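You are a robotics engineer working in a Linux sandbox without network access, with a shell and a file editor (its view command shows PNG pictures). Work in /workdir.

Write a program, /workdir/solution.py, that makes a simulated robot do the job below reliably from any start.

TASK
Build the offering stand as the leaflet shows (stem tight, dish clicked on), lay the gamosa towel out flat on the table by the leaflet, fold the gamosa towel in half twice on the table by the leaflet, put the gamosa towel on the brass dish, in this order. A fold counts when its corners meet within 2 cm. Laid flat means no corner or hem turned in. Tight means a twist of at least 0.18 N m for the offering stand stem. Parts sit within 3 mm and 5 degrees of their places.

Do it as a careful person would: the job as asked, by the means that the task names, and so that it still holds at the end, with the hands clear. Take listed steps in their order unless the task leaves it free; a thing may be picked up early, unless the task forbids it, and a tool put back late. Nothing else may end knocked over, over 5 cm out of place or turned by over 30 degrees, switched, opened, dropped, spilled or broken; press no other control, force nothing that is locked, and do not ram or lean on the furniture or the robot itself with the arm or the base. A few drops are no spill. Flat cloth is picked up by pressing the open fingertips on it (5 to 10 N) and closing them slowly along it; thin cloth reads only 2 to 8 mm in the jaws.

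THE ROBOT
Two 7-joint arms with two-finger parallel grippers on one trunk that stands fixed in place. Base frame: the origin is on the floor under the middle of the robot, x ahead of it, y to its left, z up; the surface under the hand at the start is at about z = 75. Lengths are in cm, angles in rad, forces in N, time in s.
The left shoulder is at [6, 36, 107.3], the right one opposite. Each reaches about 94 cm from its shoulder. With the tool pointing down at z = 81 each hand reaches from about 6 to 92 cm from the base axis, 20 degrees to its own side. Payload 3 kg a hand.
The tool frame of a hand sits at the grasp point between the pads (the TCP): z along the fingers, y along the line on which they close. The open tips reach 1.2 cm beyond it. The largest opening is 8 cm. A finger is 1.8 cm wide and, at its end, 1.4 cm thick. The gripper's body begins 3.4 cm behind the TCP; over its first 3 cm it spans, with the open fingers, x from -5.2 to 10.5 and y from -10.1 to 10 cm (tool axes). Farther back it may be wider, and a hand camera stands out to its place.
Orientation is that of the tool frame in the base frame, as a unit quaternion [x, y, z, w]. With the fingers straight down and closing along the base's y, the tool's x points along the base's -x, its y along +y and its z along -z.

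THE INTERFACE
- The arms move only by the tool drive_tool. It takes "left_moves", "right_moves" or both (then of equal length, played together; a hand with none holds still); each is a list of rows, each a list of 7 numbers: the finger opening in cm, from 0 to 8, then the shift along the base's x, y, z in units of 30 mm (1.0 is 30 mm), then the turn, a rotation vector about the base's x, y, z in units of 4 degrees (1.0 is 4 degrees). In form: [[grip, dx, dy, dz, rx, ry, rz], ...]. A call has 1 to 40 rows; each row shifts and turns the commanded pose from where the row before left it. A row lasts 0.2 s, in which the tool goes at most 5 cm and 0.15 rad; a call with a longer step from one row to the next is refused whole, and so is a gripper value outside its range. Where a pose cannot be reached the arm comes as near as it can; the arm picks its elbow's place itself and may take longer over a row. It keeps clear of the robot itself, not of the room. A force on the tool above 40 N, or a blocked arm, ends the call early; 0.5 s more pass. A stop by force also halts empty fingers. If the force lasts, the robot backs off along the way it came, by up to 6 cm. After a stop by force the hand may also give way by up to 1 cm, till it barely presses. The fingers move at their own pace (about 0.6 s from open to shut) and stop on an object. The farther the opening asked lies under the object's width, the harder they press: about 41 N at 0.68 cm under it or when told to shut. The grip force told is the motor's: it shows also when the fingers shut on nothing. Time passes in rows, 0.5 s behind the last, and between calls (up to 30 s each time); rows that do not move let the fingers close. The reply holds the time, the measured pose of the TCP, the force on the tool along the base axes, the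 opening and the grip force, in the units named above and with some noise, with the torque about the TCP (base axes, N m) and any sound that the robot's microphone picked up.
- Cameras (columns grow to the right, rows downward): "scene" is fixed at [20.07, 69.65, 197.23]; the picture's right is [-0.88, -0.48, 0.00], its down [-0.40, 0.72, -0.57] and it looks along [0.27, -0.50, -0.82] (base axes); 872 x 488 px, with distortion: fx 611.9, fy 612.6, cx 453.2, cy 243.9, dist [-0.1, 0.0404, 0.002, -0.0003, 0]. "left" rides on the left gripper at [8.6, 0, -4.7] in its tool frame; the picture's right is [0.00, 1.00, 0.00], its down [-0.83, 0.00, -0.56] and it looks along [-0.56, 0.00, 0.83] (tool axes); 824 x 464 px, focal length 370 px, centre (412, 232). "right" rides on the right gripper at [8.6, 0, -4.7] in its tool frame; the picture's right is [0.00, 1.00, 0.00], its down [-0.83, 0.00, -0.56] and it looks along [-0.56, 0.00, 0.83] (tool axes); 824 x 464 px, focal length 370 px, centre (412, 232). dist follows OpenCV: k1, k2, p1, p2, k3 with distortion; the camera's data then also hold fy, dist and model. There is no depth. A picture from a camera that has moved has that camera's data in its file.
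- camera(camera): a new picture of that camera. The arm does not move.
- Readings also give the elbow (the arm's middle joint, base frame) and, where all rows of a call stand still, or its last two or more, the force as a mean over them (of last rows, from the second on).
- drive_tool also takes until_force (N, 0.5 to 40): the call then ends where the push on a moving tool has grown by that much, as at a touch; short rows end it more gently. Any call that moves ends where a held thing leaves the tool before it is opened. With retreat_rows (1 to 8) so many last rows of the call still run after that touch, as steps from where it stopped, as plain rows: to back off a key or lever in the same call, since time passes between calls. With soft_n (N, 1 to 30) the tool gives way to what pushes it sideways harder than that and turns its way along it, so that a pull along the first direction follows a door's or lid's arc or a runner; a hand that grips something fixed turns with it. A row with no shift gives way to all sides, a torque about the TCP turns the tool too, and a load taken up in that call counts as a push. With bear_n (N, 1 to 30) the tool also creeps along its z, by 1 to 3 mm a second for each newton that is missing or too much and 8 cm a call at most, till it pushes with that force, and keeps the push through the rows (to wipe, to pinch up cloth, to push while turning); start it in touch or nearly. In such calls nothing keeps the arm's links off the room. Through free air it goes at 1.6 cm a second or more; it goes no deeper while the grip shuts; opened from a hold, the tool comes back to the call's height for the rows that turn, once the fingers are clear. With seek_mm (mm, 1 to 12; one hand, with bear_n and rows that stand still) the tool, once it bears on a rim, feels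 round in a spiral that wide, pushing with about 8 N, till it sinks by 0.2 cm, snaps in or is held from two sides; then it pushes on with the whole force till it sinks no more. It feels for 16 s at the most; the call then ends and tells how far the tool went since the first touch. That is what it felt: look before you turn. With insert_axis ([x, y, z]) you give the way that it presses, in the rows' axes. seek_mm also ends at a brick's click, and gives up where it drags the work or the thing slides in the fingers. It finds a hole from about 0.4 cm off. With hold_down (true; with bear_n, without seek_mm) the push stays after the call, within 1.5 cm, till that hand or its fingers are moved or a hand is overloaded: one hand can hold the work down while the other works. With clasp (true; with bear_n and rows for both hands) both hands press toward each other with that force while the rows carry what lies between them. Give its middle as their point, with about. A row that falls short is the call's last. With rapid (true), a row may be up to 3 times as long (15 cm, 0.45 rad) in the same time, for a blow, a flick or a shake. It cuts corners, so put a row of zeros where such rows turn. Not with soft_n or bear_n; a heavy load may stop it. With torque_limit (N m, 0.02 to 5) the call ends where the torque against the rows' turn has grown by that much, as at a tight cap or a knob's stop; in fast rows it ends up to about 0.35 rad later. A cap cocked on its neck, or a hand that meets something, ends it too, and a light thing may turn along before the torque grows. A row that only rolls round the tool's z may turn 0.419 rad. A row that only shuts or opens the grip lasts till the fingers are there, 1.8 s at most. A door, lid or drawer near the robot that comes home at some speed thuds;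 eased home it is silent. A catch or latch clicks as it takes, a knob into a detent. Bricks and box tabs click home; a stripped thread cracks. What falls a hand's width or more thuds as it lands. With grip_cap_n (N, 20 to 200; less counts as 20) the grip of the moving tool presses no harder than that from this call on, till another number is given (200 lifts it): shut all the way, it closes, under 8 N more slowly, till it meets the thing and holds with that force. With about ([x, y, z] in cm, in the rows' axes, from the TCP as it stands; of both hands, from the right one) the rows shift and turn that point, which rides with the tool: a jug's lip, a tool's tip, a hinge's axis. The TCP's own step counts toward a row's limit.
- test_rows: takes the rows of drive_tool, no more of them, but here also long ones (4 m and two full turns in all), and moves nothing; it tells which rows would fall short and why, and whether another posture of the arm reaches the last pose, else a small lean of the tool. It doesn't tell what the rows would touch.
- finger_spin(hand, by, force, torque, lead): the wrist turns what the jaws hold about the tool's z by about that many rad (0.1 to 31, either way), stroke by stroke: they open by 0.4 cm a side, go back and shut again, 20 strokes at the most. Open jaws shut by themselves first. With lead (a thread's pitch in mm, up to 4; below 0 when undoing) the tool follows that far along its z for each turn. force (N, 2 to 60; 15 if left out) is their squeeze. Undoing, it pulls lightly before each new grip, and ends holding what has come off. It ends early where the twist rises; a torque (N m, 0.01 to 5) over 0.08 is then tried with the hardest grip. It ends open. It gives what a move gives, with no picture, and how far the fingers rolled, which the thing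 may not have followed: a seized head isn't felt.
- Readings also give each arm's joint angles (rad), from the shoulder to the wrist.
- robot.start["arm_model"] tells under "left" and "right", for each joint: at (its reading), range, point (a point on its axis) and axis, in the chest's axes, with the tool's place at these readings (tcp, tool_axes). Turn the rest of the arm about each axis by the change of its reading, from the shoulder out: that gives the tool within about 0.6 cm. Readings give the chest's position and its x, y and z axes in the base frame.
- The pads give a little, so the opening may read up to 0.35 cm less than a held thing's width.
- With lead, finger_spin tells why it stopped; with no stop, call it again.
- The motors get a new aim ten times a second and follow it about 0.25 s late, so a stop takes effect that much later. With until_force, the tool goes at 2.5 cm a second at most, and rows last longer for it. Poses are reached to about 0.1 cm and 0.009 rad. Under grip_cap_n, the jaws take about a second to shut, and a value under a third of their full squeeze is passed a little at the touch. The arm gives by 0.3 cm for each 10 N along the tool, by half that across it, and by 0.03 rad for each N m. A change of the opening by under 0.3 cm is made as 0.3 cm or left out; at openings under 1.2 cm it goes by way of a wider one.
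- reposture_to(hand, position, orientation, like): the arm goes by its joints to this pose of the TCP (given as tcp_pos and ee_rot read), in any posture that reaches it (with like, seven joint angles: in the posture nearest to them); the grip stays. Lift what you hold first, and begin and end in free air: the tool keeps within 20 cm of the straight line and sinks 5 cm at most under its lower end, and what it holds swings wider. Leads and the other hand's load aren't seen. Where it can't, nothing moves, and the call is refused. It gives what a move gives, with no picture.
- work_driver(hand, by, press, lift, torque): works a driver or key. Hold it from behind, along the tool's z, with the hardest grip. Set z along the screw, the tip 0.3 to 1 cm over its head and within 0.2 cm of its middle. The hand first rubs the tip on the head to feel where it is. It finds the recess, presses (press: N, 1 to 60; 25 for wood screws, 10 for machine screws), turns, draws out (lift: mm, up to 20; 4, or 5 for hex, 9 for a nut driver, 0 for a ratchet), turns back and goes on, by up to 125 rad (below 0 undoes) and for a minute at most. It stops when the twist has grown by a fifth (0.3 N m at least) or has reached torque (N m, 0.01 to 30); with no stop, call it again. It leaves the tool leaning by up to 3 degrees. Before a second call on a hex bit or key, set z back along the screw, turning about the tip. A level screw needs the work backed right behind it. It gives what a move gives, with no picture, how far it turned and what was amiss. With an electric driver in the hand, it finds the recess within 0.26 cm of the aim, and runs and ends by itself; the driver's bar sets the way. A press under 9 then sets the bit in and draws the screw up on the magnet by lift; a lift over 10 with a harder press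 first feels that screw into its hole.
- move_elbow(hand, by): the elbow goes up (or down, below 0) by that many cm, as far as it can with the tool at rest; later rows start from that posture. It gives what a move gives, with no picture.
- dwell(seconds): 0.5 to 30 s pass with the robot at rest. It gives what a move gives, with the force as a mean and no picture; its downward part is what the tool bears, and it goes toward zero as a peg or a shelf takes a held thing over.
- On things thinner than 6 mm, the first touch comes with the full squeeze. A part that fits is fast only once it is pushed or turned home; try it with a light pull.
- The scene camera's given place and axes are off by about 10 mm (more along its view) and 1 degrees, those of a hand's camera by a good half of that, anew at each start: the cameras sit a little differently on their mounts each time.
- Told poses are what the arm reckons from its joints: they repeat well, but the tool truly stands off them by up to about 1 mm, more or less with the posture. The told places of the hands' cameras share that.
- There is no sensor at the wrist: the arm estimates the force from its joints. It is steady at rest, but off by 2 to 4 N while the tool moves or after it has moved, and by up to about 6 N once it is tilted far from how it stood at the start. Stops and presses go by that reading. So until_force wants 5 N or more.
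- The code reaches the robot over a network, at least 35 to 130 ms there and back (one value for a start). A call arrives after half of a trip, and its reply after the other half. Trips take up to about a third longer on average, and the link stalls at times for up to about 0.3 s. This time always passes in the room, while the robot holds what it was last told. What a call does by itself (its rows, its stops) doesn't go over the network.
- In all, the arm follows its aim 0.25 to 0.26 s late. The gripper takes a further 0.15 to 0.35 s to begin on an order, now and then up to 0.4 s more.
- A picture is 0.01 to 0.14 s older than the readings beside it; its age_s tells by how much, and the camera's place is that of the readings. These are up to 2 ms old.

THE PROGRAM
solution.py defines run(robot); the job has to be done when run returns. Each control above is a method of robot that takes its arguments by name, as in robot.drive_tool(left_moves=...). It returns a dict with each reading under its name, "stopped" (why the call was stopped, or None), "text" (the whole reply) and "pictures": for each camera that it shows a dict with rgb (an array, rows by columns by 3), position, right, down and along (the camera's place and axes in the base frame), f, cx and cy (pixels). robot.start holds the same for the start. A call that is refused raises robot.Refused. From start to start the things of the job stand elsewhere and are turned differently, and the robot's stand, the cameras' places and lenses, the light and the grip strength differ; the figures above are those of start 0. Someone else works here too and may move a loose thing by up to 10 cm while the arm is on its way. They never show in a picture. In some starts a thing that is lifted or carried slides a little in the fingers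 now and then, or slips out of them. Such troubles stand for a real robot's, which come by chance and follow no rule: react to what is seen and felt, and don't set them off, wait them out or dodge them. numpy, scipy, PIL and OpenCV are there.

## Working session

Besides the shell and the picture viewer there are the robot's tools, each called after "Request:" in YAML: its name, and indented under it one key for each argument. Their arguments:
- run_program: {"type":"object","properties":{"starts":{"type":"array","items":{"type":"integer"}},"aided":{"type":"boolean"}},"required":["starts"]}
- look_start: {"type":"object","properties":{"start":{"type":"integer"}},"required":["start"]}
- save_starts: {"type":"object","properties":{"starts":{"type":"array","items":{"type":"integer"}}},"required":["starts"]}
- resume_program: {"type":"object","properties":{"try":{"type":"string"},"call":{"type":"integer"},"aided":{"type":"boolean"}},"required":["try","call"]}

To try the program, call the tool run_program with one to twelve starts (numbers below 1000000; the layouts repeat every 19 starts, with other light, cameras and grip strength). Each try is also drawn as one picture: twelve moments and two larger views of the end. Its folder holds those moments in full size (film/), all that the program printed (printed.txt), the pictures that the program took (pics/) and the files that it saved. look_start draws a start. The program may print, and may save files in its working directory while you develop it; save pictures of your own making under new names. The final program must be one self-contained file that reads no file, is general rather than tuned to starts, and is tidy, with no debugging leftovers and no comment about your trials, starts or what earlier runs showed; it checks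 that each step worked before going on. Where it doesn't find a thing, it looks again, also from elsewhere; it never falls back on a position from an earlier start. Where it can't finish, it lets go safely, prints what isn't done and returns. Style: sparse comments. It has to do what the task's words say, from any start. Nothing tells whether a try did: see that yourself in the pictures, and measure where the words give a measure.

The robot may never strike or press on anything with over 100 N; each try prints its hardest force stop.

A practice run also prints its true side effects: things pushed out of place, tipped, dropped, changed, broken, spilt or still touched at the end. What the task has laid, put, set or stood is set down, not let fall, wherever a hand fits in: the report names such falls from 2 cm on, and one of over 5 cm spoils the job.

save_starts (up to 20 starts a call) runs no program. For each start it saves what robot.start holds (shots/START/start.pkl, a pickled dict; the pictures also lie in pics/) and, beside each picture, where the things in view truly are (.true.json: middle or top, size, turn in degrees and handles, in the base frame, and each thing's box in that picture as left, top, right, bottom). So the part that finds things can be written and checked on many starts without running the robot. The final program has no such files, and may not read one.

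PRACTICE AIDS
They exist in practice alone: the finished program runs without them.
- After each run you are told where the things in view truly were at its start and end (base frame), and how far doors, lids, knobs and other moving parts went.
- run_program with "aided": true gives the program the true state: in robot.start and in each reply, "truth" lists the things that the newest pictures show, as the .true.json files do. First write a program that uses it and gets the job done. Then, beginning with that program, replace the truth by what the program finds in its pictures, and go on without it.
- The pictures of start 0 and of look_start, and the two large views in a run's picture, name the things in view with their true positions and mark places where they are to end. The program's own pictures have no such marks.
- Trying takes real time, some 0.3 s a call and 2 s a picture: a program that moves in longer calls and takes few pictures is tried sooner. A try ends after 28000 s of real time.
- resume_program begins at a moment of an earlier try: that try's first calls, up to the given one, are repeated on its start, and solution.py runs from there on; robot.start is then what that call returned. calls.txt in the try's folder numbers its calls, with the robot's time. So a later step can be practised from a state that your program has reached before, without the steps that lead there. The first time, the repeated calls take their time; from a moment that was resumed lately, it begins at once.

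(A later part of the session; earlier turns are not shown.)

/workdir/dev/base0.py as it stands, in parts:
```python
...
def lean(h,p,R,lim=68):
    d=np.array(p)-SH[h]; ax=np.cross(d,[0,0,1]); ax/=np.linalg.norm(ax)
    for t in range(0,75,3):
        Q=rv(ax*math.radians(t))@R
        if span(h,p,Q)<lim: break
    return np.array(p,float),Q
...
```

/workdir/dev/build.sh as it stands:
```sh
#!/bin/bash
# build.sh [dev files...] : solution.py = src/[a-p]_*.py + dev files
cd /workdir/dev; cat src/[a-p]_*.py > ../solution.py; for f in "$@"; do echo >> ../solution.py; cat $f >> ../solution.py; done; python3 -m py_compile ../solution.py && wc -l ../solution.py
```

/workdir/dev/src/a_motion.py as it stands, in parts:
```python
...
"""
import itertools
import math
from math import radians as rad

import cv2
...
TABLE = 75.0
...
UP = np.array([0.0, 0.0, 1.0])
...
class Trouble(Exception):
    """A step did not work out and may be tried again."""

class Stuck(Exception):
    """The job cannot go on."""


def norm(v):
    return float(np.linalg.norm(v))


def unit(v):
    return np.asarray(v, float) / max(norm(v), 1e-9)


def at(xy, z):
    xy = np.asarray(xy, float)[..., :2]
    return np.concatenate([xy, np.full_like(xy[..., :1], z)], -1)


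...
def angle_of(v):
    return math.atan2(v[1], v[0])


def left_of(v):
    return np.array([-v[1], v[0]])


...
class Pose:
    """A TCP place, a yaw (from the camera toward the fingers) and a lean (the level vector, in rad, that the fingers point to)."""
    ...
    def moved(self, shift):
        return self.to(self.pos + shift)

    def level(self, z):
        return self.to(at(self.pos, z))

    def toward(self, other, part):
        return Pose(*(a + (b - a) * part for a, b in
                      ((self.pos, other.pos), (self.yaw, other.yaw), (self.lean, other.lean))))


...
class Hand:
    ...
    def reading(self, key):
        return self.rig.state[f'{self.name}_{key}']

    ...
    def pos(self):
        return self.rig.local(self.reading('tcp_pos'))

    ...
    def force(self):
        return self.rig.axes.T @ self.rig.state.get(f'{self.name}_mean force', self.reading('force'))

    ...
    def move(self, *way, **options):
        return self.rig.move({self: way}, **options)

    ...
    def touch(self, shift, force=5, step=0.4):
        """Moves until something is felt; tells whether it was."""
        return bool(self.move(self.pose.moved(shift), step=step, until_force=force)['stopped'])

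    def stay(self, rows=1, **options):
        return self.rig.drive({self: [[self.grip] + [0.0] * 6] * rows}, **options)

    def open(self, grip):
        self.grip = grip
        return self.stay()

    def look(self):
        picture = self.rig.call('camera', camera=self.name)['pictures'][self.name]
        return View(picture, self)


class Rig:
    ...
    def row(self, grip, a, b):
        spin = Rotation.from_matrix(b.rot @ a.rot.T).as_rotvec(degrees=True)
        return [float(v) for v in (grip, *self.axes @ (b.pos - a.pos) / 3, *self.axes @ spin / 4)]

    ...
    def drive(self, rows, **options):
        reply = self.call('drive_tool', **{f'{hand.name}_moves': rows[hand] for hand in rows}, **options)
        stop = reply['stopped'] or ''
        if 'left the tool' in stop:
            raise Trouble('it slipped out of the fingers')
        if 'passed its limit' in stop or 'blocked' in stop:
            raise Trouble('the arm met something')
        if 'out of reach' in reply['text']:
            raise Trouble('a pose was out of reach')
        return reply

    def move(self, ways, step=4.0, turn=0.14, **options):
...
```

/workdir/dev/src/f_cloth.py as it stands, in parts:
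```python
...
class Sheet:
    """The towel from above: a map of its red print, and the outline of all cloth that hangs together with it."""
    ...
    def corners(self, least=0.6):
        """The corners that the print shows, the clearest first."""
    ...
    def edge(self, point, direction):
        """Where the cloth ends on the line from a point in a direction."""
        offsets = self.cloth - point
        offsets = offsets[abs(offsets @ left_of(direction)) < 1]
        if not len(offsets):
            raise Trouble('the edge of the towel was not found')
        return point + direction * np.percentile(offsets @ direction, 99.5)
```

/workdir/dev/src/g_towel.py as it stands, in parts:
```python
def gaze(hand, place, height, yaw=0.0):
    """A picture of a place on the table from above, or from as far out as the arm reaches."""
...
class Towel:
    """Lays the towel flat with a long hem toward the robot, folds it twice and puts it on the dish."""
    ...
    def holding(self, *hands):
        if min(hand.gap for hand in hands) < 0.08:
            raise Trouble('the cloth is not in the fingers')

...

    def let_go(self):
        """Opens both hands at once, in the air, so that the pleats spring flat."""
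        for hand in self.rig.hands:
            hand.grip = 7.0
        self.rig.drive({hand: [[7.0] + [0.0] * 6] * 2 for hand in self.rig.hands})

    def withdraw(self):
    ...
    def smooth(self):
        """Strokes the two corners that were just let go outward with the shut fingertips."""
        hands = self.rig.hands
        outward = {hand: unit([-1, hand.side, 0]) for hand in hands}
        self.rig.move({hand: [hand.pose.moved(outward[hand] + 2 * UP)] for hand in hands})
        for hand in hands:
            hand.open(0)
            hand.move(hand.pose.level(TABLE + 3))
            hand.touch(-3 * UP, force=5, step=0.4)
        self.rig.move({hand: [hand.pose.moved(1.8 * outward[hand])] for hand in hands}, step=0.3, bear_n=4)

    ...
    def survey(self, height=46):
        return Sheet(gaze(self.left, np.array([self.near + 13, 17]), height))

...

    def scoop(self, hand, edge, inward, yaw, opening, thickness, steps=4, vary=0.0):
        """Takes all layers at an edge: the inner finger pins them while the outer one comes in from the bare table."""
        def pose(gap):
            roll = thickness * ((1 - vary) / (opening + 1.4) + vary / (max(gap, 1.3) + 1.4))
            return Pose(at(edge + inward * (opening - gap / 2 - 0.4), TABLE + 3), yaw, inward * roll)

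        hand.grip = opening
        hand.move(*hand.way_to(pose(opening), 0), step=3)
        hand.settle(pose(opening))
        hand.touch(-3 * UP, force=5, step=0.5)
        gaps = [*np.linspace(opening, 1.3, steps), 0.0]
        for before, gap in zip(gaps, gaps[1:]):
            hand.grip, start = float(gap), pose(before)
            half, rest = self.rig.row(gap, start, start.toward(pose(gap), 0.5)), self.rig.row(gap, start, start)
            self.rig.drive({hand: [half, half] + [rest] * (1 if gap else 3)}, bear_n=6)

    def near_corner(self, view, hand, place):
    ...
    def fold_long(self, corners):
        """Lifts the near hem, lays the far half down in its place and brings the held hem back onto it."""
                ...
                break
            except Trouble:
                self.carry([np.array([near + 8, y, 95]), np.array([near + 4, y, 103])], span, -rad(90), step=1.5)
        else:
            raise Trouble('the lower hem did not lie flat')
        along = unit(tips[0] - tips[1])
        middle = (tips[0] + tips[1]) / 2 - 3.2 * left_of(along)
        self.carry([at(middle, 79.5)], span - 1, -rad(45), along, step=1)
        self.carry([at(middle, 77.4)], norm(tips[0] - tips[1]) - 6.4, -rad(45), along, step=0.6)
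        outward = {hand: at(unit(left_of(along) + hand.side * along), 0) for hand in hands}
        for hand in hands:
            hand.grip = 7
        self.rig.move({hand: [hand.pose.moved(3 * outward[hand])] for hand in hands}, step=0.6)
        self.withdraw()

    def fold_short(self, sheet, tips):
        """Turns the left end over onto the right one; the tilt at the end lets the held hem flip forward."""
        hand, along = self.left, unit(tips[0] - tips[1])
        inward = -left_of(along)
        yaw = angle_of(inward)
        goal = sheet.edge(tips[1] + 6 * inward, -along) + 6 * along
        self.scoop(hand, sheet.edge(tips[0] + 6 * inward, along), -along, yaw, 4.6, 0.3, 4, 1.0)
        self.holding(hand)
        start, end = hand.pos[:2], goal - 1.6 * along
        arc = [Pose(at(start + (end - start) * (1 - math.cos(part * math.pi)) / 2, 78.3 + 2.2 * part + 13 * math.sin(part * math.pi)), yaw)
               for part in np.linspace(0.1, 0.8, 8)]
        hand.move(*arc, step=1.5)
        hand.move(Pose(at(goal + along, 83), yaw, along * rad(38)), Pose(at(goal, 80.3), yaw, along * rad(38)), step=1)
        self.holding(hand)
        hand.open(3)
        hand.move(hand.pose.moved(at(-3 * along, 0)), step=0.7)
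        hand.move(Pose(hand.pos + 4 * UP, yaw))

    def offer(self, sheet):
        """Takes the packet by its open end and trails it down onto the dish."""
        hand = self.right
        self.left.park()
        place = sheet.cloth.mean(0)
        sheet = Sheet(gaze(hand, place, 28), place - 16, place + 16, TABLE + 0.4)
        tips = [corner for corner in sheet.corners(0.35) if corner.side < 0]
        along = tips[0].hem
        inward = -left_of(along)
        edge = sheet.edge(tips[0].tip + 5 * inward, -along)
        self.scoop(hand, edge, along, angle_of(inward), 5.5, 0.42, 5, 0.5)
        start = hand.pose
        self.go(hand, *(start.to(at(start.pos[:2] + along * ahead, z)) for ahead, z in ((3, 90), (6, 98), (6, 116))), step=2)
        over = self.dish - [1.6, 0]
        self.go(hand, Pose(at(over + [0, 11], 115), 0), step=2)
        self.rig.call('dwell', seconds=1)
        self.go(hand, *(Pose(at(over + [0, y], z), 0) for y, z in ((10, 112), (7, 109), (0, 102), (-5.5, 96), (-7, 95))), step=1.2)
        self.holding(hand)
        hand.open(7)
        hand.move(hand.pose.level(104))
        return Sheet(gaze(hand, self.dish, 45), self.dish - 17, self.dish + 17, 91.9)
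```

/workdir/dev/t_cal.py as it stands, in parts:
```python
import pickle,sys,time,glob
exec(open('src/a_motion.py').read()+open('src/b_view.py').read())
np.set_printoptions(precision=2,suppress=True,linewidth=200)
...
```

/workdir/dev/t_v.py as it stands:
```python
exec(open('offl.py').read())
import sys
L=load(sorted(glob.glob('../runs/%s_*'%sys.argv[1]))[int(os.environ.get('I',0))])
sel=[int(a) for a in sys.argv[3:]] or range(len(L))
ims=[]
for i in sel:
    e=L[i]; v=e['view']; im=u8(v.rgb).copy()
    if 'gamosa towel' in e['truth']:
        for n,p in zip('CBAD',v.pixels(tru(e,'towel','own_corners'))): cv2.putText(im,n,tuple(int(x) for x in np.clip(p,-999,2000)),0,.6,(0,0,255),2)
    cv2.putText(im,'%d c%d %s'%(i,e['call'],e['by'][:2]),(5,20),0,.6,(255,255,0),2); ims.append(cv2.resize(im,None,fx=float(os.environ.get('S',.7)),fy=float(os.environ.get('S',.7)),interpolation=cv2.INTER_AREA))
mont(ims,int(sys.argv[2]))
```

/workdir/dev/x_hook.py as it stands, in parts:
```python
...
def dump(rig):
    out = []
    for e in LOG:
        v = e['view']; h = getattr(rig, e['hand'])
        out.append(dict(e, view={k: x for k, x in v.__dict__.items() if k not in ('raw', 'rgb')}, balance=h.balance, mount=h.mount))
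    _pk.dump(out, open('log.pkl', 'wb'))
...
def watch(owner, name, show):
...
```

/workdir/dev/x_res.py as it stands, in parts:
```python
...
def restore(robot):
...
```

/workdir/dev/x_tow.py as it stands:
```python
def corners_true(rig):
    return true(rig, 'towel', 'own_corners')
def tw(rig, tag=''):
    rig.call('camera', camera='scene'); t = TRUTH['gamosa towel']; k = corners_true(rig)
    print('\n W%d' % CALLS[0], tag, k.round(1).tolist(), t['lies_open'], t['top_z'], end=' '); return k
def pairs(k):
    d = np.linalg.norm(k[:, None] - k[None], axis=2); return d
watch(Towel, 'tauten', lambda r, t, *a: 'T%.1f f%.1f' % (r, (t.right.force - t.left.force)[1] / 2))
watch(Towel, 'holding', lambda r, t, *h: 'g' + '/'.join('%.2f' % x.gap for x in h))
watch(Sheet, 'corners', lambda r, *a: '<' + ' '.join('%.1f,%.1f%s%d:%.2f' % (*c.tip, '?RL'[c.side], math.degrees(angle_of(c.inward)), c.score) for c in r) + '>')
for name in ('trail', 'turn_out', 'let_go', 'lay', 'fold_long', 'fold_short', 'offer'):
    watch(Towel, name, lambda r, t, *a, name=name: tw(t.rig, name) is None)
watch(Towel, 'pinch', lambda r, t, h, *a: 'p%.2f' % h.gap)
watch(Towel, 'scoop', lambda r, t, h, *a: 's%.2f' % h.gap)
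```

View /workdir/tmp/a.png

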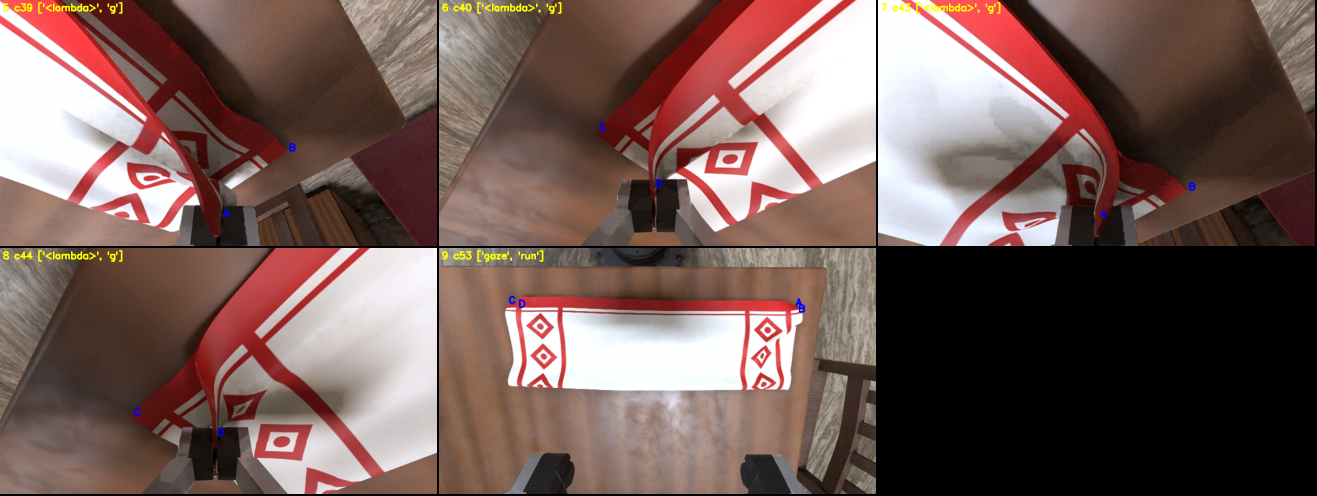

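```bash
cd /workdir/dev
python3 - <<'E'
s=open('src/f_cloth.py').read()
s+='''
    def tip(self, direction):
        """The outermost point of the cloth in a direction."""
        if not len(self.cloth):
            raise Trouble('the towel was not found')
        return self.cloth[np.argsort(self.cloth @ direction)[-3:]].mean(0)
'''
open('src/f_cloth.py','w').write(s)
s=open('src/g_towel.py').read()
s=s.replace("norm(tips[0] - tips[1]) - 6.4","norm(tips[0] - tips[1]) - 5.4")
s=s.replace('''    def fold_short(self, sheet, tips):
        """Turns the left end over onto the right one; the tilt at the end lets the held hem flip forward."""
''','''    def fold_short(self, sheet):
        """Turns the left end over onto the right one; the tilt at the end lets the held hem flip forward."""
        tips = [sheet.tip((-1, side)) for side in (1, -1)]
''')
a=s.index("        tips = [corner for corner in sheet.corners(0.35) if corner.side < 0]"); b=s.index("        start = hand.pose\n")
s=s[:a]+'''        tip = sheet.tip((-1, -1))
        along = unit(sheet.tip((-1, 1)) - tip)
        inward = -left_of(along)
        self.scoop(hand, sheet.edge(tip + 5 * inward, -along), along, angle_of(inward), 5.5, 0.42, 5, 0.5)
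'''+s[b:]
open('src/g_towel.py','w').write(s)
E
cat > x_e1.py <<'E'
def near_c(s): return sorted([c for c in s.corners(.4) if c.end[0] > .7], key=lambda c: -c.tip[1])
_op = Hand.open
def op(h, g):
    if h.grip == 0 and h.gap > .3: h.look(); tw(h.rig, 'preopen')
    r = _op(h, g)
    h.look(); return r
Hand.open = op
def run(robot):
    rig, dish = restore(robot); t = Towel(rig, dish)
    try:
        t.fold_long(near_c(t.survey()))
        watch(Towel, 'scoop', lambda r, t, h, *a, **k: (h.look(), tw(t.rig, 'scoop')) is None)
        s = Sheet(gaze(t.left, np.array([t.near + 8, 18]), 30), z=TABLE + .25); t.fold_short(s)
        s = Sheet(gaze(t.left, np.array([t.near + 8, 7]), 30), z=TABLE + .4); s.corners(.3); t.offer(s).corners(.3)
    except Trouble as e: print('TROUBLE', e); tw(rig)
    finally: dump(rig)
E
./build.sh x_hook.py x_res.py x_tow.py x_e1.py
```

```text
1421 ../solution.py
```

Request:
resume_program:
  try: "061_start100"
  call: 262
  aided: true

```text
start 100: the program ran to its end; ended at 553 s after 82 calls; force stops 0; side effects: xo towel is still touched; picture: runs/071_start100/film.png
truly, at the start (base frame, cm): offering stand foot middle [61.0, -39.9, 80.3], turned -91.0 degrees; petal ring middle [43.5, -27.0, 75.6], turned 20.0 degrees; silver collar middle [43.2, -37.3, 76.0], turned -3.0 degrees; offering stand stem middle [45.6, -47.0, 77.5], turned -105.0 degrees; brass dish middle [59.0, -14.0, 76.7], turned -90.0 degrees; gamosa towel middle [52.5, 16.8, 76.9], its own corners [[46.2, 20.7, 76.1], [46.1, 7.8, 78.3], [55.0, 2.1, 76.1], [58.4, 21.9, 75.1]], 28% lying open; table by the leaflet top [59.5, -10.0, 75.0], turned -90.0 degrees; brass dish top [59.0, -14.0, 76.5], turned -90.0 degrees
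truly, at the end (base frame, cm): offering stand foot middle [61.0, -40.3, 80.3], turned -83.0 degrees; brass dish middle [61.0, -40.3, 91.7], turned -123.0 degrees; gamosa towel middle [47.7, 2.0, 75.8], its own corners [[41.8, -7.2, 75.1], [52.7, 7.7, 77.3], [44.0, -6.5, 79.2], [42.0, -6.1, 75.2]], 23% lying open; table by the leaflet top [59.5, -10.0, 75.0], turned -90.0 degrees; brass dish top [61.0, -40.3, 91.5], turned -123.0 degrees; offering stand leaflet middle [85.0, -10.0, 88.3], turned -90.0 degrees
<2.4,-3.0L37:0.93 3.8,38.5R-43:0.92 30.1,36.9L-137:0.85 28.9,-4.2R135:0.83> <4.1,38.4R-43:0.83> s0.22 g0.22 <2.6,-3.0L37:0.91> s0.29 g0.29 g0.22/0.27 g0.22/0.27 g0.22/0.27 g0.22/0.27 g0.22/0.29 g0.22/0.29 T38.2 f5.5 g0.22/0.27 T38.4 f1.4 <6.2,39.9R-45:0.84> <3.7,-1.7L42:0.88> 
 W45 fold_long [[3.8, -0.4, 75.1], [5.3, 40.9, 75.1], [4.6, 40.7, 75.1], [4.2, 0.6, 75.3]] 0.5 76.8 s0.29 
 W57 scoop [[3.8, -0.4, 75.1], [5.5, 38.3, 75.1], [5.1, 39.3, 75.1], [4.2, 0.6, 75.3]] 0.47 76.9 g0.29 g0.29 
 W64 fold_short [[3.8, -0.4, 75.1], [15.2, 16.4, 77.7], [5.9, 6.0, 75.6], [4.2, 0.6, 75.3]] 0.25 81.0 <15.5,16.8R-131:0.70 6.2,15.4L-26:0.62> 
  !call 80 it slipped out of the fingers [('r', [9.0, 3.7, 76.6], 1.22)]
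TROUBLE it slipped out of the fingers

 W81  [[4.3, 2.3, 75.1], [15.2, 17.2, 77.3], [6.5, 2.9, 79.2], [4.5, 3.4, 75.2]] 0.23 79.2
```

```bash
cd /workdir/dev; S=.4 python3 t_v.py 071 4
```

```text
(no output)
```

View /workdir/tmp/a.png

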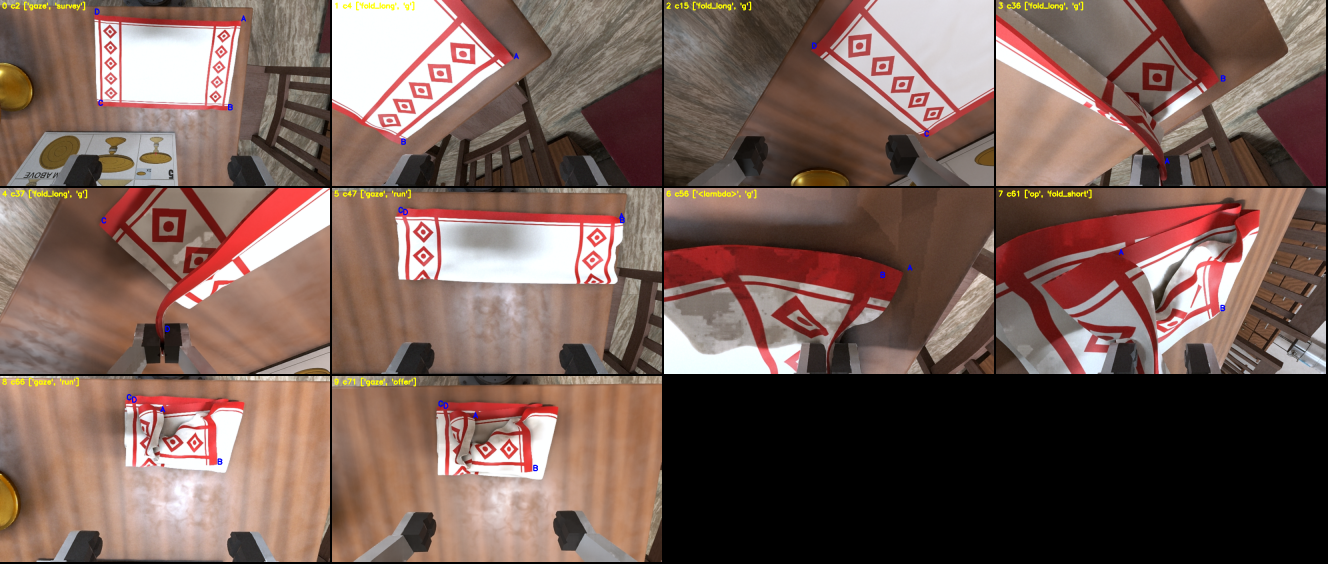

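```bash
cd /workdir/dev; python3 - <<'E'
s=open('src/a_motion.py').read()
s=s.replace('''class Stuck(Exception):''','''class Slip(Trouble):
    """Something left the fingers."""


class Stuck(Exception):''').replace("raise Trouble('it slipped out of the fingers')","raise Slip('it slipped out of the fingers')").replace("import itertools\nimport math\n","import itertools\nimport math\nfrom contextlib import suppress\n")
open('src/a_motion.py','w').write(s)
s=open('src/g_towel.py').read()
s=s.replace("thickness, steps=4, vary=0.0):","thickness, press=6, steps=4, vary=0.0):")
s=s.replace('''        gaps = [*np.linspace(opening, 1.3, steps), 0.0]
        for before, gap in zip(gaps, gaps[1:]):
            hand.grip, start = float(gap), pose(before)
            half, rest = self.rig.row(gap, start, start.toward(pose(gap), 0.5)), self.rig.row(gap, start, start)
            self.rig.drive({hand: [half, half] + [rest] * (1 if gap else 3)}, bear_n=6)
''','''        if press > 6:
            hand.stay(4, bear_n=press)
        gaps = [*np.linspace(opening, 1.3, steps), 0.0]
        for before, gap in zip(gaps, gaps[1:]):
            hand.grip, start = float(gap), pose(before)
            half, rest = self.rig.row(gap, start, start.toward(pose(gap), 0.5)), self.rig.row(gap, start, start)
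            with suppress(Slip):
                self.rig.drive({hand: [half, half] + [rest] * (1 if gap else 3)}, bear_n=press)
''')
s=s.replace("yaw, 4.6, 0.3, 4, 1.0)","yaw, 5.0, 0.23, 18, 4, 0.7)").replace("5.5, 0.42, 5, 0.5)","5.5, 0.46, 18, 5, 0.7)")
s=s.replace('''        for hand in hands:
            hand.grip = 7
        self.rig.move({hand: [hand.pose.moved(3 * outward[hand])] for hand in hands}, step=0.6)
''','''        self.let_go(2.0)
        for hand in hands:
            hand.grip = 7
        self.rig.move({hand: [hand.pose.moved(3 * outward[hand])] for hand in hands}, step=0.6)
''')
s=s.replace('''    def let_go(self):
        """Opens both hands at once, in the air, so that the pleats spring flat."""
        for hand in self.rig.hands:
            hand.grip = 7.0
        self.rig.drive({hand: [[7.0] + [0.0] * 6] * 2 for hand in self.rig.hands})
''','''    def let_go(self, grip=7.0):
        """Opens both hands at once, in the air, so that the pleats spring flat."""
        for hand in self.rig.hands:
            hand.grip = grip
        self.rig.drive({hand: [[grip] + [0.0] * 6] * 2 for hand in self.rig.hands})
''')
open('src/g_towel.py','w').write(s)
E
cat > x_e1.py <<'E'
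_op = Hand.open
def op(h, g):
    if h.grip == 0 and h.gap > .3: h.look(); tw(h.rig, 'preopen')
    r = _op(h, g)
    h.look(); return r
Hand.open = op
def probe(h, pts):
    h.grip = 0; out = []
    for p in pts:
        h.move(Pose(at(p, 78.5), 0)); h.touch(-3 * UP, force=5, step=.5)
        for f in (6, 18): h.stay(5, bear_n=f); out.append('%.3f/%.0f' % (h.pos[2], h.force[2]))
        h.move(h.pose.level(78.5))
    print('probe', out)
_dr = Rig.drive
def dr(g, rows, **k):
    r = _dr(g, rows, **k)
    if k.get('bear_n', 0) > 10 and SC[0]:
        h = list(rows)[0]; print('[z%.2f r%.2f f%.0f tq%.2f g%.2f]' % (h.pos[2], math.degrees(h.pose.lean[1]), h.force[2], h.reading('torque')[0], h.gap), end='')
    return r
Rig.drive = dr; SC = [0]
def run(robot):
    rig, dish = restore(robot); t = Towel(rig, dish)
    try:
        watch(Towel, 'scoop', lambda r, t, h, *a, **k: (h.look(), tw(t.rig, 'scoop')) is None)
        s = Sheet(gaze(t.left, np.array([t.near + 8, 18]), 30), z=TABLE + .25)
        probe(t.left, [(22, 25), (12, 25)]); SC[0] = 1
        t.fold_short(s); SC[0] = 0
        s = Sheet(gaze(t.left, np.array([t.near + 8, 7]), 30), z=TABLE + .4); s.corners(.3)
        probe(t.left, [(22, 8), (12, 8)]); SC[0] = 1
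        t.offer(s).corners(.3)
    except Trouble as e: print('TROUBLE', e); tw(rig)
    finally: dump(rig)
E
./build.sh x_hook.py x_res.py x_tow.py x_e1.py; tail -4 ../runs/070*/calls.txt
```

```text
1446 ../solution.py
313 503.6 s reposture_to
314 503.7 s camera
315 506.9 s drive_tool
316 507.0 s camera
```

Request:
resume_program:
  try: "070_start100"
  call: 315
  aided: true

```text
start 100: the program ran to its end; ended at 618 s after 74 calls; force stops 0; side effects: none; picture: runs/072_start100/film.png
truly, at the start (base frame, cm): offering stand foot middle [61.0, -39.9, 80.3], turned -91.0 degrees; petal ring middle [43.5, -27.0, 75.6], turned 20.0 degrees; silver collar middle [43.2, -37.3, 76.0], turned -3.0 degrees; offering stand stem middle [45.6, -47.0, 77.5], turned -105.0 degrees; brass dish middle [59.0, -14.0, 76.7], turned -90.0 degrees; gamosa towel middle [52.5, 16.8, 76.9], its own corners [[46.2, 20.7, 76.1], [46.1, 7.8, 78.3], [55.0, 2.1, 76.1], [58.4, 21.9, 75.1]], 28% lying open; table by the leaflet top [59.5, -10.0, 75.0], turned -90.0 degrees; brass dish top [59.0, -14.0, 76.5], turned -90.0 degrees
truly, at the end (base frame, cm): offering stand foot middle [61.0, -40.3, 80.3], turned -83.0 degrees; brass dish middle [61.0, -40.3, 91.7], turned -123.0 degrees; gamosa towel middle [61.4, -41.2, 92.7], its own corners [[54.5, -49.8, 91.8], [61.6, -29.0, 92.2], [52.5, -46.2, 92.6], [54.4, -48.8, 91.7]], 26% lying open; table by the leaflet top [59.5, -10.0, 75.0], turned -90.0 degrees; brass dish top [61.0, -40.3, 91.5], turned -123.0 degrees
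probe ['76.220/5', '76.210/17', '76.450/6', '76.420/16']
[z76.34 r-1.72 f16 tq0.45 g5.02]
  !call 19 it slipped out of the fingers [('l', [11.7, 35.4, 76.4], 3.62)]
[z76.34 r-2.52 f16 tq0.39 g2.56]
  !call 21 it slipped out of the fingers [('l', [11.8, 34.4, 76.4], 1.13)]
[z76.36 r-3.78 f18 tq0.24 g0.88]s0.88 
 W24 scoop [[5.2, -2.7, 75.3], [8.9, 37.2, 75.2], [5.6, 37.3, 76.9], [5.6, -1.2, 75.3]] 0.46 78.1 g0.88 g0.40 
 W28 preopen [[5.1, -2.5, 75.2], [6.8, 5.5, 79.1], [3.8, 2.7, 79.4], [5.5, -1.1, 75.3]] 0.24 81.7 
 W33 fold_short [[5.1, -2.5, 75.1], [7.2, 5.1, 76.2], [5.0, 0.4, 75.8], [5.5, -1.1, 75.2]] 0.24 79.8 <> probe ['76.240/6', '76.230/17', '76.590/5', '76.530/16']
[z76.55 r4.11 f15 tq0.53 g5.44][z76.54 r4.57 f18 tq0.48 g4.45][z76.52 r5.26 f17 tq0.56 g3.40][z76.57 r6.51 f21 tq0.41 g1.55][z76.58 r8.12 f19 tq0.39 g1.33][z76.58 r8.12 f17 tq0.42 g0.67]s0.67 
 W61 scoop [[6.7, 0.4, 75.9], [7.3, 5.9, 76.1], [4.8, 3.3, 78.3], [6.0, 1.6, 76.3]] 0.21 79.7 g0.43 
 W67 preopen [[19.1, -39.8, 94.4], [24.0, -19.5, 92.4], [17.3, -36.1, 96.6], [17.7, -39.1, 94.6]] 0.23 98.1 
 W73 offer [[17.0, -40.3, 91.8], [24.1, -19.5, 92.2], [15.0, -36.7, 92.6], [16.9, -39.3, 91.7]] 0.26 95.7 <24.0,-19.3L-57:0.95>
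```

```bash
cd /workdir/dev; S=.4 python3 t_v.py 072 4
```

```text
(no output)
```

View /workdir/tmp/a.png

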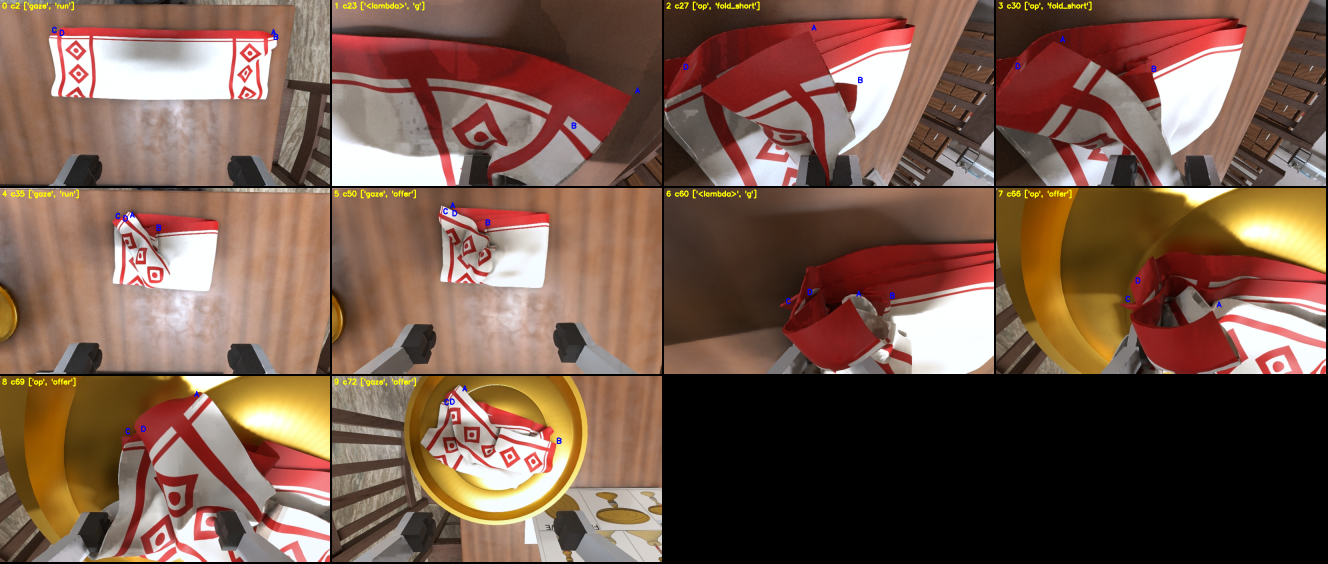

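```bash
cd /workdir/dev
for r in 033 046 045 034; do echo "#### $r"; cut -c1-150 ../runs/${r}_*/printed.txt | grep -v '^   =>' | head -30; done; grep -l "scoop" e2[2-6].py e3[3-6].py; cat e24.py | head -24; cat e36.py
```

```text
#### 033
   W [[49.3, -4.7, 75.5], [50.8, 36.9, 75.1], [50.9, 36.3, 76.1], [50.9, -4.4, 75.3]] 0.52 top 76.9
   -> stopped in row 6 (left hand): the force on the tool changed by as much left [56.61, 35.44, 76.35] gap 3.66
   #  | [56.68, 33.67, 76.43] [-0.7, 1.5, 7.8] [0.03, -0.04, 0.09] 0.26 41.8 {'clock': 409.3}
   W [[49.3, -4.0, 75.5], [51.3, 35.7, 78.2], [51.2, 33.4, 80.0], [50.9, -3.7, 75.3]] 0.49 top 80.0
   W [[49.3, -4.0, 75.4], [50.5, 15.8, 90.9], [51.4, 13.1, 92.0], [50.5, -3.3, 75.3]] 0.32 top 92.2
   W [[49.3, -4.0, 75.4], [50.6, 1.5, 85.2], [50.7, 0.2, 86.3], [50.5, -3.3, 75.3]] 0.26 top 86.8
   W [[49.2, -4.0, 75.1], [52.7, -2.2, 77.8], [51.5, -4.4, 79.2], [50.3, -3.3, 75.3]] 0.25 top 79.5
   #  | [55.93, -0.55, 77.1] [-1.9, -1.2, -0.7] [0.14, -0.14, 0.0] 0.26 42.0 {'clock': 421.0}
   W [[49.4, -3.7, 75.1], [53.0, -2.0, 76.9], [52.4, -4.3, 78.7], [50.4, -2.8, 75.3]] 0.25 top 78.7
   W [[49.3, -3.7, 75.1], [50.7, -3.1, 76.2], [50.2, -4.8, 75.6], [50.0, -2.7, 75.3]] 0.26 top 78.6
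   W [[49.3, -3.7, 75.1], [50.6, -3.1, 76.2], [50.2, -4.8, 75.6], [50.1, -2.7, 75.3]] 0.26 top 78.6
   W [[49.3, -3.7, 75.1], [50.6, -3.1, 76.2], [50.2, -4.8, 75.6], [50.0, -2.7, 75.3]] 0.26 top 78.6
   W [[49.3, -3.7, 75.1], [50.6, -3.1, 76.2], [50.2, -4.8, 75.6], [50.0, -2.7, 75.3]] 0.26 top 78.6
   pairs [[-0.4, -1.7, -0.6], [0.7, 1.0, 0.2], [0.2, -2.1, 0.3], [1.3, 0.6, 1.1]]
#### 046
   W [[47.6, -3.9, 75.5], [49.4, 5.8, 86.3], [47.6, 5.3, 88.1], [48.3, -3.9, 75.5]] 0.25 top 89.2
[ 0.          0.61566148 -0.78801075]
   W [[47.6, -3.9, 75.2], [48.8, 0.8, 78.9], [47.4, -0.1, 80.0], [48.0, -4.0, 75.3]] 0.24 top 82.2
   W [[47.6, -3.9, 75.1], [48.4, -1.6, 79.4], [47.3, -4.2, 79.7], [47.9, -4.1, 75.2]] 0.24 top 81.8
   W [[47.6, -3.9, 75.1], [48.5, -5.1, 78.4], [47.5, -6.5, 77.4], [47.9, -4.1, 75.2]] 0.25 top 82.2
   W [[47.6, -3.9, 75.2], [48.7, -6.8, 75.5], [47.7, -7.5, 75.1], [47.9, -4.1, 75.2]] 0.29 top 77.3
   SPREAD 3.60 [[-0.4, 1.7, -0.0], [0.7, -1.2, 0.2], [-0.3, -1.9, -0.2], [-0.1, 1.5, -0.0]]
   W [[47.6, -3.9, 75.2], [48.7, -6.8, 75.5], [47.7, -7.5, 75.1], [47.9, -4.1, 75.2]] 0.29 top 77.3
   pairs [[-1.0, -0.7, -0.4], [0.3, -0.2, 0.0], [-0.2, -3.4, -0.1], [1.1, -2.9, 0.3]]
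   SPREAD 3.60 [[-0.4, 1.7, -0.0], [0.7, -1.2, 0.2], [-0.3, -1.9, -0.2], [-0.1, 1.5, -0.0]]
#### 045
(np.float64(76.38), 0.26)
   W [[49.8, -1.1, 79.9], [47.6, 37.2, 75.1], [46.8, 36.9, 75.2], [49.6, -0.8, 79.8]] 0.47 top 80.7
   W [[48.7, -7.8, 116.8], [47.4, -10.4, 76.7], [46.7, -1.8, 79.1], [50.5, -10.3, 118.4]] 0.07 top 118.5
   W [[48.7, 4.3, 109.7], [51.7, -9.8, 75.1], [46.3, 2.6, 75.1], [50.5, 1.9, 111.4]] 0.15 top 111.4
   W [[48.6, 21.9, 94.0], [51.0, -7.7, 75.3], [46.2, 3.8, 75.1], [50.5, 19.8, 95.4]] 0.36 top 95.4
   W [[48.7, 34.0, 83.6], [52.0, -4.2, 75.1], [45.8, 4.3, 75.1], [50.5, 31.9, 84.5]] 0.47 top 84.5
   W [[48.7, 39.1, 80.5], [52.3, -0.5, 75.1], [41.1, 4.0, 74.7], [50.5, 36.9, 81.5]] 0.5 top 81.5
   W [[48.2, 23.6, 90.5], [52.2, -0.3, 75.1], [41.1, 4.2, 74.6], [49.7, 21.3, 92.1]] 0.37 top 92.2
   W [[47.7, 10.5, 86.4], [52.2, -0.3, 75.1], [41.1, 4.2, 74.6], [49.2, 8.3, 87.7]] 0.32 top 87.9
   W [[47.6, 7.1, 80.6], [52.3, -0.3, 75.1], [41.1, 4.2, 74.6], [48.9, 5.5, 81.3]] 0.31 top 81.5
   W [[45.7, 2.3, 75.6], [52.3, -0.3, 75.1], [41.1, 4.2, 74.6], [46.0, 1.3, 75.7]] 0.32 top 77.9
   SPREAD 12.08 [[-0.6, 0.4, 0.3], [6.0, -2.2, -0.2], [-5.2, 2.3, -0.7], [-0.3, -0.6, 0.5]]
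   W [[45.7, 2.3, 75.6], [52.3, -0.3, 75.1], [41.1, 4.2, 74.6], [46.0, 1.3, 75.7]] 0.32 top 77.9
   pairs [[-11.2, 4.5, -0.5], [0.3, -1.0, 0.1], [-4.9, 2.9, -1.1], [6.6, -2.6, -0.5]]
   SPREAD 12.08 [[-0.6, 0.4, 0.3], [6.0, -2.2, -0.2], [-5.2, 2.3, -0.7], [-0.3, -0.6, 0.5]]
#### 034
   W [[49.3, -3.7, 75.1], [50.6, -3.1, 76.2], [50.2, -4.8, 75.6], [50.0, -2.7, 75.3]] 0.26 top 78.6
   SPREAD 2.13 [[-0.7, -0.1, -0.5], [0.6, 0.5, 0.7], [0.2, -1.2, 0.0], [-0.0, 0.9, -0.2]]
   -> stopped in row 7 (right hand): the force on the tool changed by as muc right [56.09, 14.5, 76.46] gap 4.51
   #  | [56.09, 12.25, 76.61] [2.0, 4.5, 5.6] [-0.38, 0.25, -0.01] 0.63 16.1 {'clock': 447.5}
   W [[50.2, -4.6, 75.2], [51.2, -3.6, 76.2], [51.5, -5.8, 75.9], [50.9, -3.6, 75.3]] 0.23 top 80.4
   SPREAD 2.36 [[-0.8, -0.2, -0.5], [0.2, 0.8, 0.5], [0.5, -1.4, 0.2], [-0.1, 0.8, -0.4]]
   W [[49.2, -0.1, 84.0], [54.0, -0.7, 85.7], [55.1, -0.8, 83.3], [51.2, -0.7, 83.8]] 0.06 top 105.2
   SPREAD 5.98 [[-3.2, 0.5, -0.2], [1.6, -0.1, 1.5], [2.7, -0.2, -0.9], [-1.2, -0.1, -0.4]]
   W [[57.7, -38.3, 96.0], [62.8, -40.1, 97.6], [63.8, -40.3, 95.2], [59.8, -40.1, 95.8]] 0.06 top 117.1
   SPREAD 6.47 [[-3.3, 1.4, -0.2], [1.8, -0.4, 1.4], [2.8, -0.6, -1.0], [-1.2, -0.4, -0.4]]
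   W [[57.7, -40.5, 93.1], [62.8, -42.3, 94.7], [63.8, -42.5, 92.3], [59.8, -42.1, 92.9]] 0.06 top 114.3
   SPREAD 6.47 [[-3.3, 1.4, -0.2], [1.8, -0.4, 1.5], [2.8, -0.6, -1.0], [-1.2, -0.2, -0.3]]
   W [[57.5, -39.4, 92.1], [62.9, -41.0, 92.0], [64.1, -42.6, 91.9], [60.0, -41.8, 91.8]] 0.1 top 109.3
   SPREAD 7.34 [[-3.6, 1.8, 0.1], [1.8, 0.2, 0.0], [3.0, -1.4, -0.0], [-1.1, -0.6, -0.2]]
   W [[57.5, -39.5, 91.9], [62.7, -40.7, 92.2], [64.0, -42.5, 92.2], [60.2, -41.9, 91.8]] 0.19 top 102.5
   SPREAD 7.17 [[-3.6, 1.6, -0.1], [1.6, 0.4, 0.2], [2.9, -1.4, 0.2], [-0.9, -0.8, -0.2]]
   W [[57.4, -39.4, 91.8], [62.6, -40.6, 92.3], [63.9, -42.4, 92.3], [59.9, -41.6, 91.7]] 0.25 top 97.5
   SPREAD 7.18 [[-3.6, 1.6, -0.2], [1.6, 0.4, 0.3], [2.9, -1.4, 0.3], [-1.1, -0.6, -0.3]]
   W [[57.4, -39.1, 92.0], [62.9, -39.2, 92.2], [64.4, -41.1, 92.4], [59.6, -40.5, 92.0]] 0.27 top 95.3
   SPREAD 7.29 [[-3.7, 0.9, -0.2], [1.8, 0.8, 0.0], [3.3, -1.1, 0.2], [-1.5, -0.5, -0.2]]
   W [[57.5, -38.1, 91.8], [63.1, -38.0, 92.2], [64.5, -39.9, 92.3], [59.6, -39.3, 92.0]] 0.29 top 94.6
   SPREAD 7.24 [[-3.7, 0.7, -0.3], [1.9, 0.8, 0.1], [3.3, -1.1, 0.2], [-1.6, -0.5, -0.1]]
   W [[57.5, -38.1, 91.8], [63.1, -38.0, 92.2], [64.5, -39.9, 92.3], [59.6, -39.3, 92.0]] 0.29 top 94.6
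   SPREAD 7.24 [[-3.7, 0.7, -0.3], [1.9, 0.8, 0.1], [3.3, -1.1, 0.2], [-1.6, -0.5, -0.1]]
e23.py
e24.py
e25.py
e26.py
e33.py
e34.py
e35.py
def run(robot):
    g = Rig(robot); g.truth=robot.start
    rad=math.radians; h='left'
    g.move('right',*g.view('right',[57,12,80],48,rad(70),rad(45)),grip=8)
    k=tw(g,'left'); E=k[1,:2]+[5.8,0]
    scoop(g,h,E,(0,-1),down(0),w=4.4); R=down(0); X=E[0]
    g.move(h,g.pos(h)+[0,0,4],step=1); tw(g,h)
    g.move(h,way=[([X,27,93],R),([X,22,108],R),([X,22,118.5],R),([X,40,118.5],R)],step=2); g.call('dwell',seconds=2); tw(g)
    g.move(h,way=[([X,26,111],R)],step=2); tw(g); g.shot('right')
    g.move(h,way=[([X,8,93],R)],step=2); k=tw(g); g.shot('right')
    c=(k[0,:2]+k[3,:2])/2; X=c[0]+5.8
    g.move(h,way=[([X,c[1]-17,89],R),([X,c[1]-10,83],R)],step=1.5); k=tw(g,h)
    c=(k[0,:2]+k[3,:2])/2
    g.move(h,[c[0]+5.8,c[1]-3.8,78],step=1.5); tw(g,h)
    letgo(g,h,(0,-1),R); tw(g,h)
    g.move(h,g.pos(h)+[0,0,10]); tw(g,h); g.move('right',[45,-25,110],down(0))
    overview(g,(57,20,75),30)
def run(robot):
    g = Rig(robot); g.truth=robot.start; g.grip['left']=0
    rad=math.radians; h='left'; k=tw(g,h)
    R=rv([rad(38),0,0])@down(0); print(R[:,2])
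    b=(k[0,:2]+k[3,:2])/2+[6,2.8]
    g.move(h,way=[([b[0],b[1]+1,83],R),([*b,80.3],R)],step=1); tw(g,h)
    g.move(h,grip=3); tw(g,h)
    g.move(h,g.pos(h)+[0,-3,0],step=.7); tw(g,h)
    g.move(h,g.pos(h)+[0,0,4],down(0)); spread(tw(g,h))
    spread(overview(g,(54,6,75),25))
```

```bash
cd /workdir/dev; python3 - <<'E'
s=open('src/g_towel.py').read()
s=s.replace('''        if press > 6:
            hand.stay(4, bear_n=press)
''','')
a=s.index('    def fold_short('); b=s.index('    def offer(')
s=s[:a]+'''    def fold_short(self, sheet):
        """Turns the left end over onto the right one, and rolls the held hem out with the rear finger."""
        tips = [sheet.tip((-1, side)) for side in (1, -1)]
        hand, along = self.left, unit(tips[0] - tips[1])
        inward = -left_of(along)
        yaw = angle_of(inward)
        self.scoop(hand, sheet.edge(tips[0] + 5.5 * inward, along), -along, yaw, 4.0, 0.22, 8, 4, 0.7)
        start, goal = hand.pos[:2], sheet.edge(tips[1] + 5.5 * inward, -along) + 3.8 * along

        def arc(parts):
            return [Pose(at(start + (goal - start) * (1 - math.cos(part * math.pi)) / 2, 77.2 + 13 * math.sin(part * math.pi)), yaw) for part in parts]

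        hand.move(*arc(np.linspace(0.1, 0.6, 6)), step=1.5)
        self.holding(hand)
        goal = goal + Sheet(hand.look(), tips[1] - 4, tips[1] + 4, TABLE + 0.2).tip((-1, -1)) - tips[1]
        hand.move(*arc(np.linspace(0.7, 1, 4)), step=1)
        self.holding(hand)
        hand.open(2)
        hand.grip = 5.5
        hand.move(hand.pose.moved(at(-8 * along, 0)), step=0.6)
        hand.move(hand.pose.level(84))

'''+s[b:]
s=s.replace("5.5, 0.46, 18, 5, 0.7)","5.5, 0.34, 8, 5, 0.7)")
open('src/g_towel.py','w').write(s)
E
cat > x_e1.py <<'E'
_op = Hand.open
def op(h, g):
    if h.grip == 0 and h.gap > .2: h.look(); tw(h.rig, 'preopen')
    r = _op(h, g)
    h.look(); return r
Hand.open = op
_dr = Rig.drive
def dr(g, rows, **k):
    r = _dr(g, rows, **k)
    if k.get('bear_n', 0) > 7:
        h = list(rows)[0]; print('[z%.2f r%.2f f%.0f tq%.2f g%.2f]' % (h.pos[2], math.degrees(h.pose.lean[1]), h.force[2], h.reading('torque')[0], h.gap), end='')
    return r
Rig.drive = dr
watch(Sheet, 'tip', lambda r, *a: str(r.round(1)))
def run(robot):
    rig, dish = restore(robot); t = Towel(rig, dish)
    try:
        watch(Towel, 'scoop', lambda r, t, h, *a, **k: (h.look(), tw(t.rig, 'scoop')) is None)
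        s = Sheet(gaze(t.left, np.array([t.near + 8, 18]), 30), z=TABLE + .25)
        t.fold_short(s)
        s = Sheet(gaze(t.left, np.array([t.near + 8, 7]), 30), z=TABLE + .4); s.corners(.3)
    except Trouble as e: print('TROUBLE', e); tw(rig)
    finally: dump(rig)
E
./build.sh x_hook.py x_res.py x_tow.py x_e1.py
```

```text
1438 ../solution.py
```

Request:
resume_program:
  try: "070_start100"
  call: 315
  aided: true

```text
start 100: the program ran to its end; ended at 538 s after 24 calls; force stops 0; side effects: none; picture: runs/073_start100/film.png
truly, at the start (base frame, cm): offering stand foot middle [61.0, -39.9, 80.3], turned -91.0 degrees; petal ring middle [43.5, -27.0, 75.6], turned 20.0 degrees; silver collar middle [43.2, -37.3, 76.0], turned -3.0 degrees; offering stand stem middle [45.6, -47.0, 77.5], turned -105.0 degrees; brass dish middle [59.0, -14.0, 76.7], turned -90.0 degrees; gamosa towel middle [52.5, 16.8, 76.9], its own corners [[46.2, 20.7, 76.1], [46.1, 7.8, 78.3], [55.0, 2.1, 76.1], [58.4, 21.9, 75.1]], 28% lying open; table by the leaflet top [59.5, -10.0, 75.0], turned -90.0 degrees; brass dish top [59.0, -14.0, 76.5], turned -90.0 degrees
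truly, at the end (base frame, cm): offering stand foot middle [61.0, -40.3, 80.3], turned -83.0 degrees; brass dish middle [61.0, -40.3, 91.7], turned -123.0 degrees; gamosa towel middle [49.0, -3.7, 75.6], its own corners [[43.4, -12.8, 75.1], [44.6, -14.2, 75.8], [42.6, -14.3, 76.5], [43.9, -11.0, 75.2]], 26% lying open; table by the leaflet top [59.5, -10.0, 75.0], turned -90.0 degrees; brass dish top [61.0, -40.3, 91.5], turned -123.0 degrees; offering stand leaflet middle [85.0, -10.0, 88.3], turned -90.0 degrees
[ 5.8 38.3] [ 5.5 -3.4] [z76.45 r-2.52 f7 tq0.26 g3.02][z76.43 r-3.21 f9 tq0.31 g2.03][z76.44 r-4.36 f8 tq0.38 g1.19][z76.41 r-4.24 f8 tq0.27 g0.40]s0.40 
 W11 scoop [[5.2, -3.2, 75.3], [7.1, 36.6, 75.7], [6.0, 36.8, 76.8], [5.7, -1.8, 75.3]] 0.47 78.0 g0.40 [ 5.4 -3.4] g0.40 
 W16 preopen [[6.0, -3.3, 75.1], [8.0, 3.4, 77.1], [6.6, 1.3, 75.8], [6.4, -1.9, 75.2]] 0.24 78.3 
 W21 fold_short [[5.9, -3.3, 75.1], [7.1, -4.7, 75.8], [5.1, -4.8, 76.5], [6.4, -1.5, 75.2]] 0.26 79.6 <7.1,-4.9L44:0.56>
```

```bash
cd /workdir/dev; S=.53 python3 t_v.py 073 3
```

```text
(no output)
```

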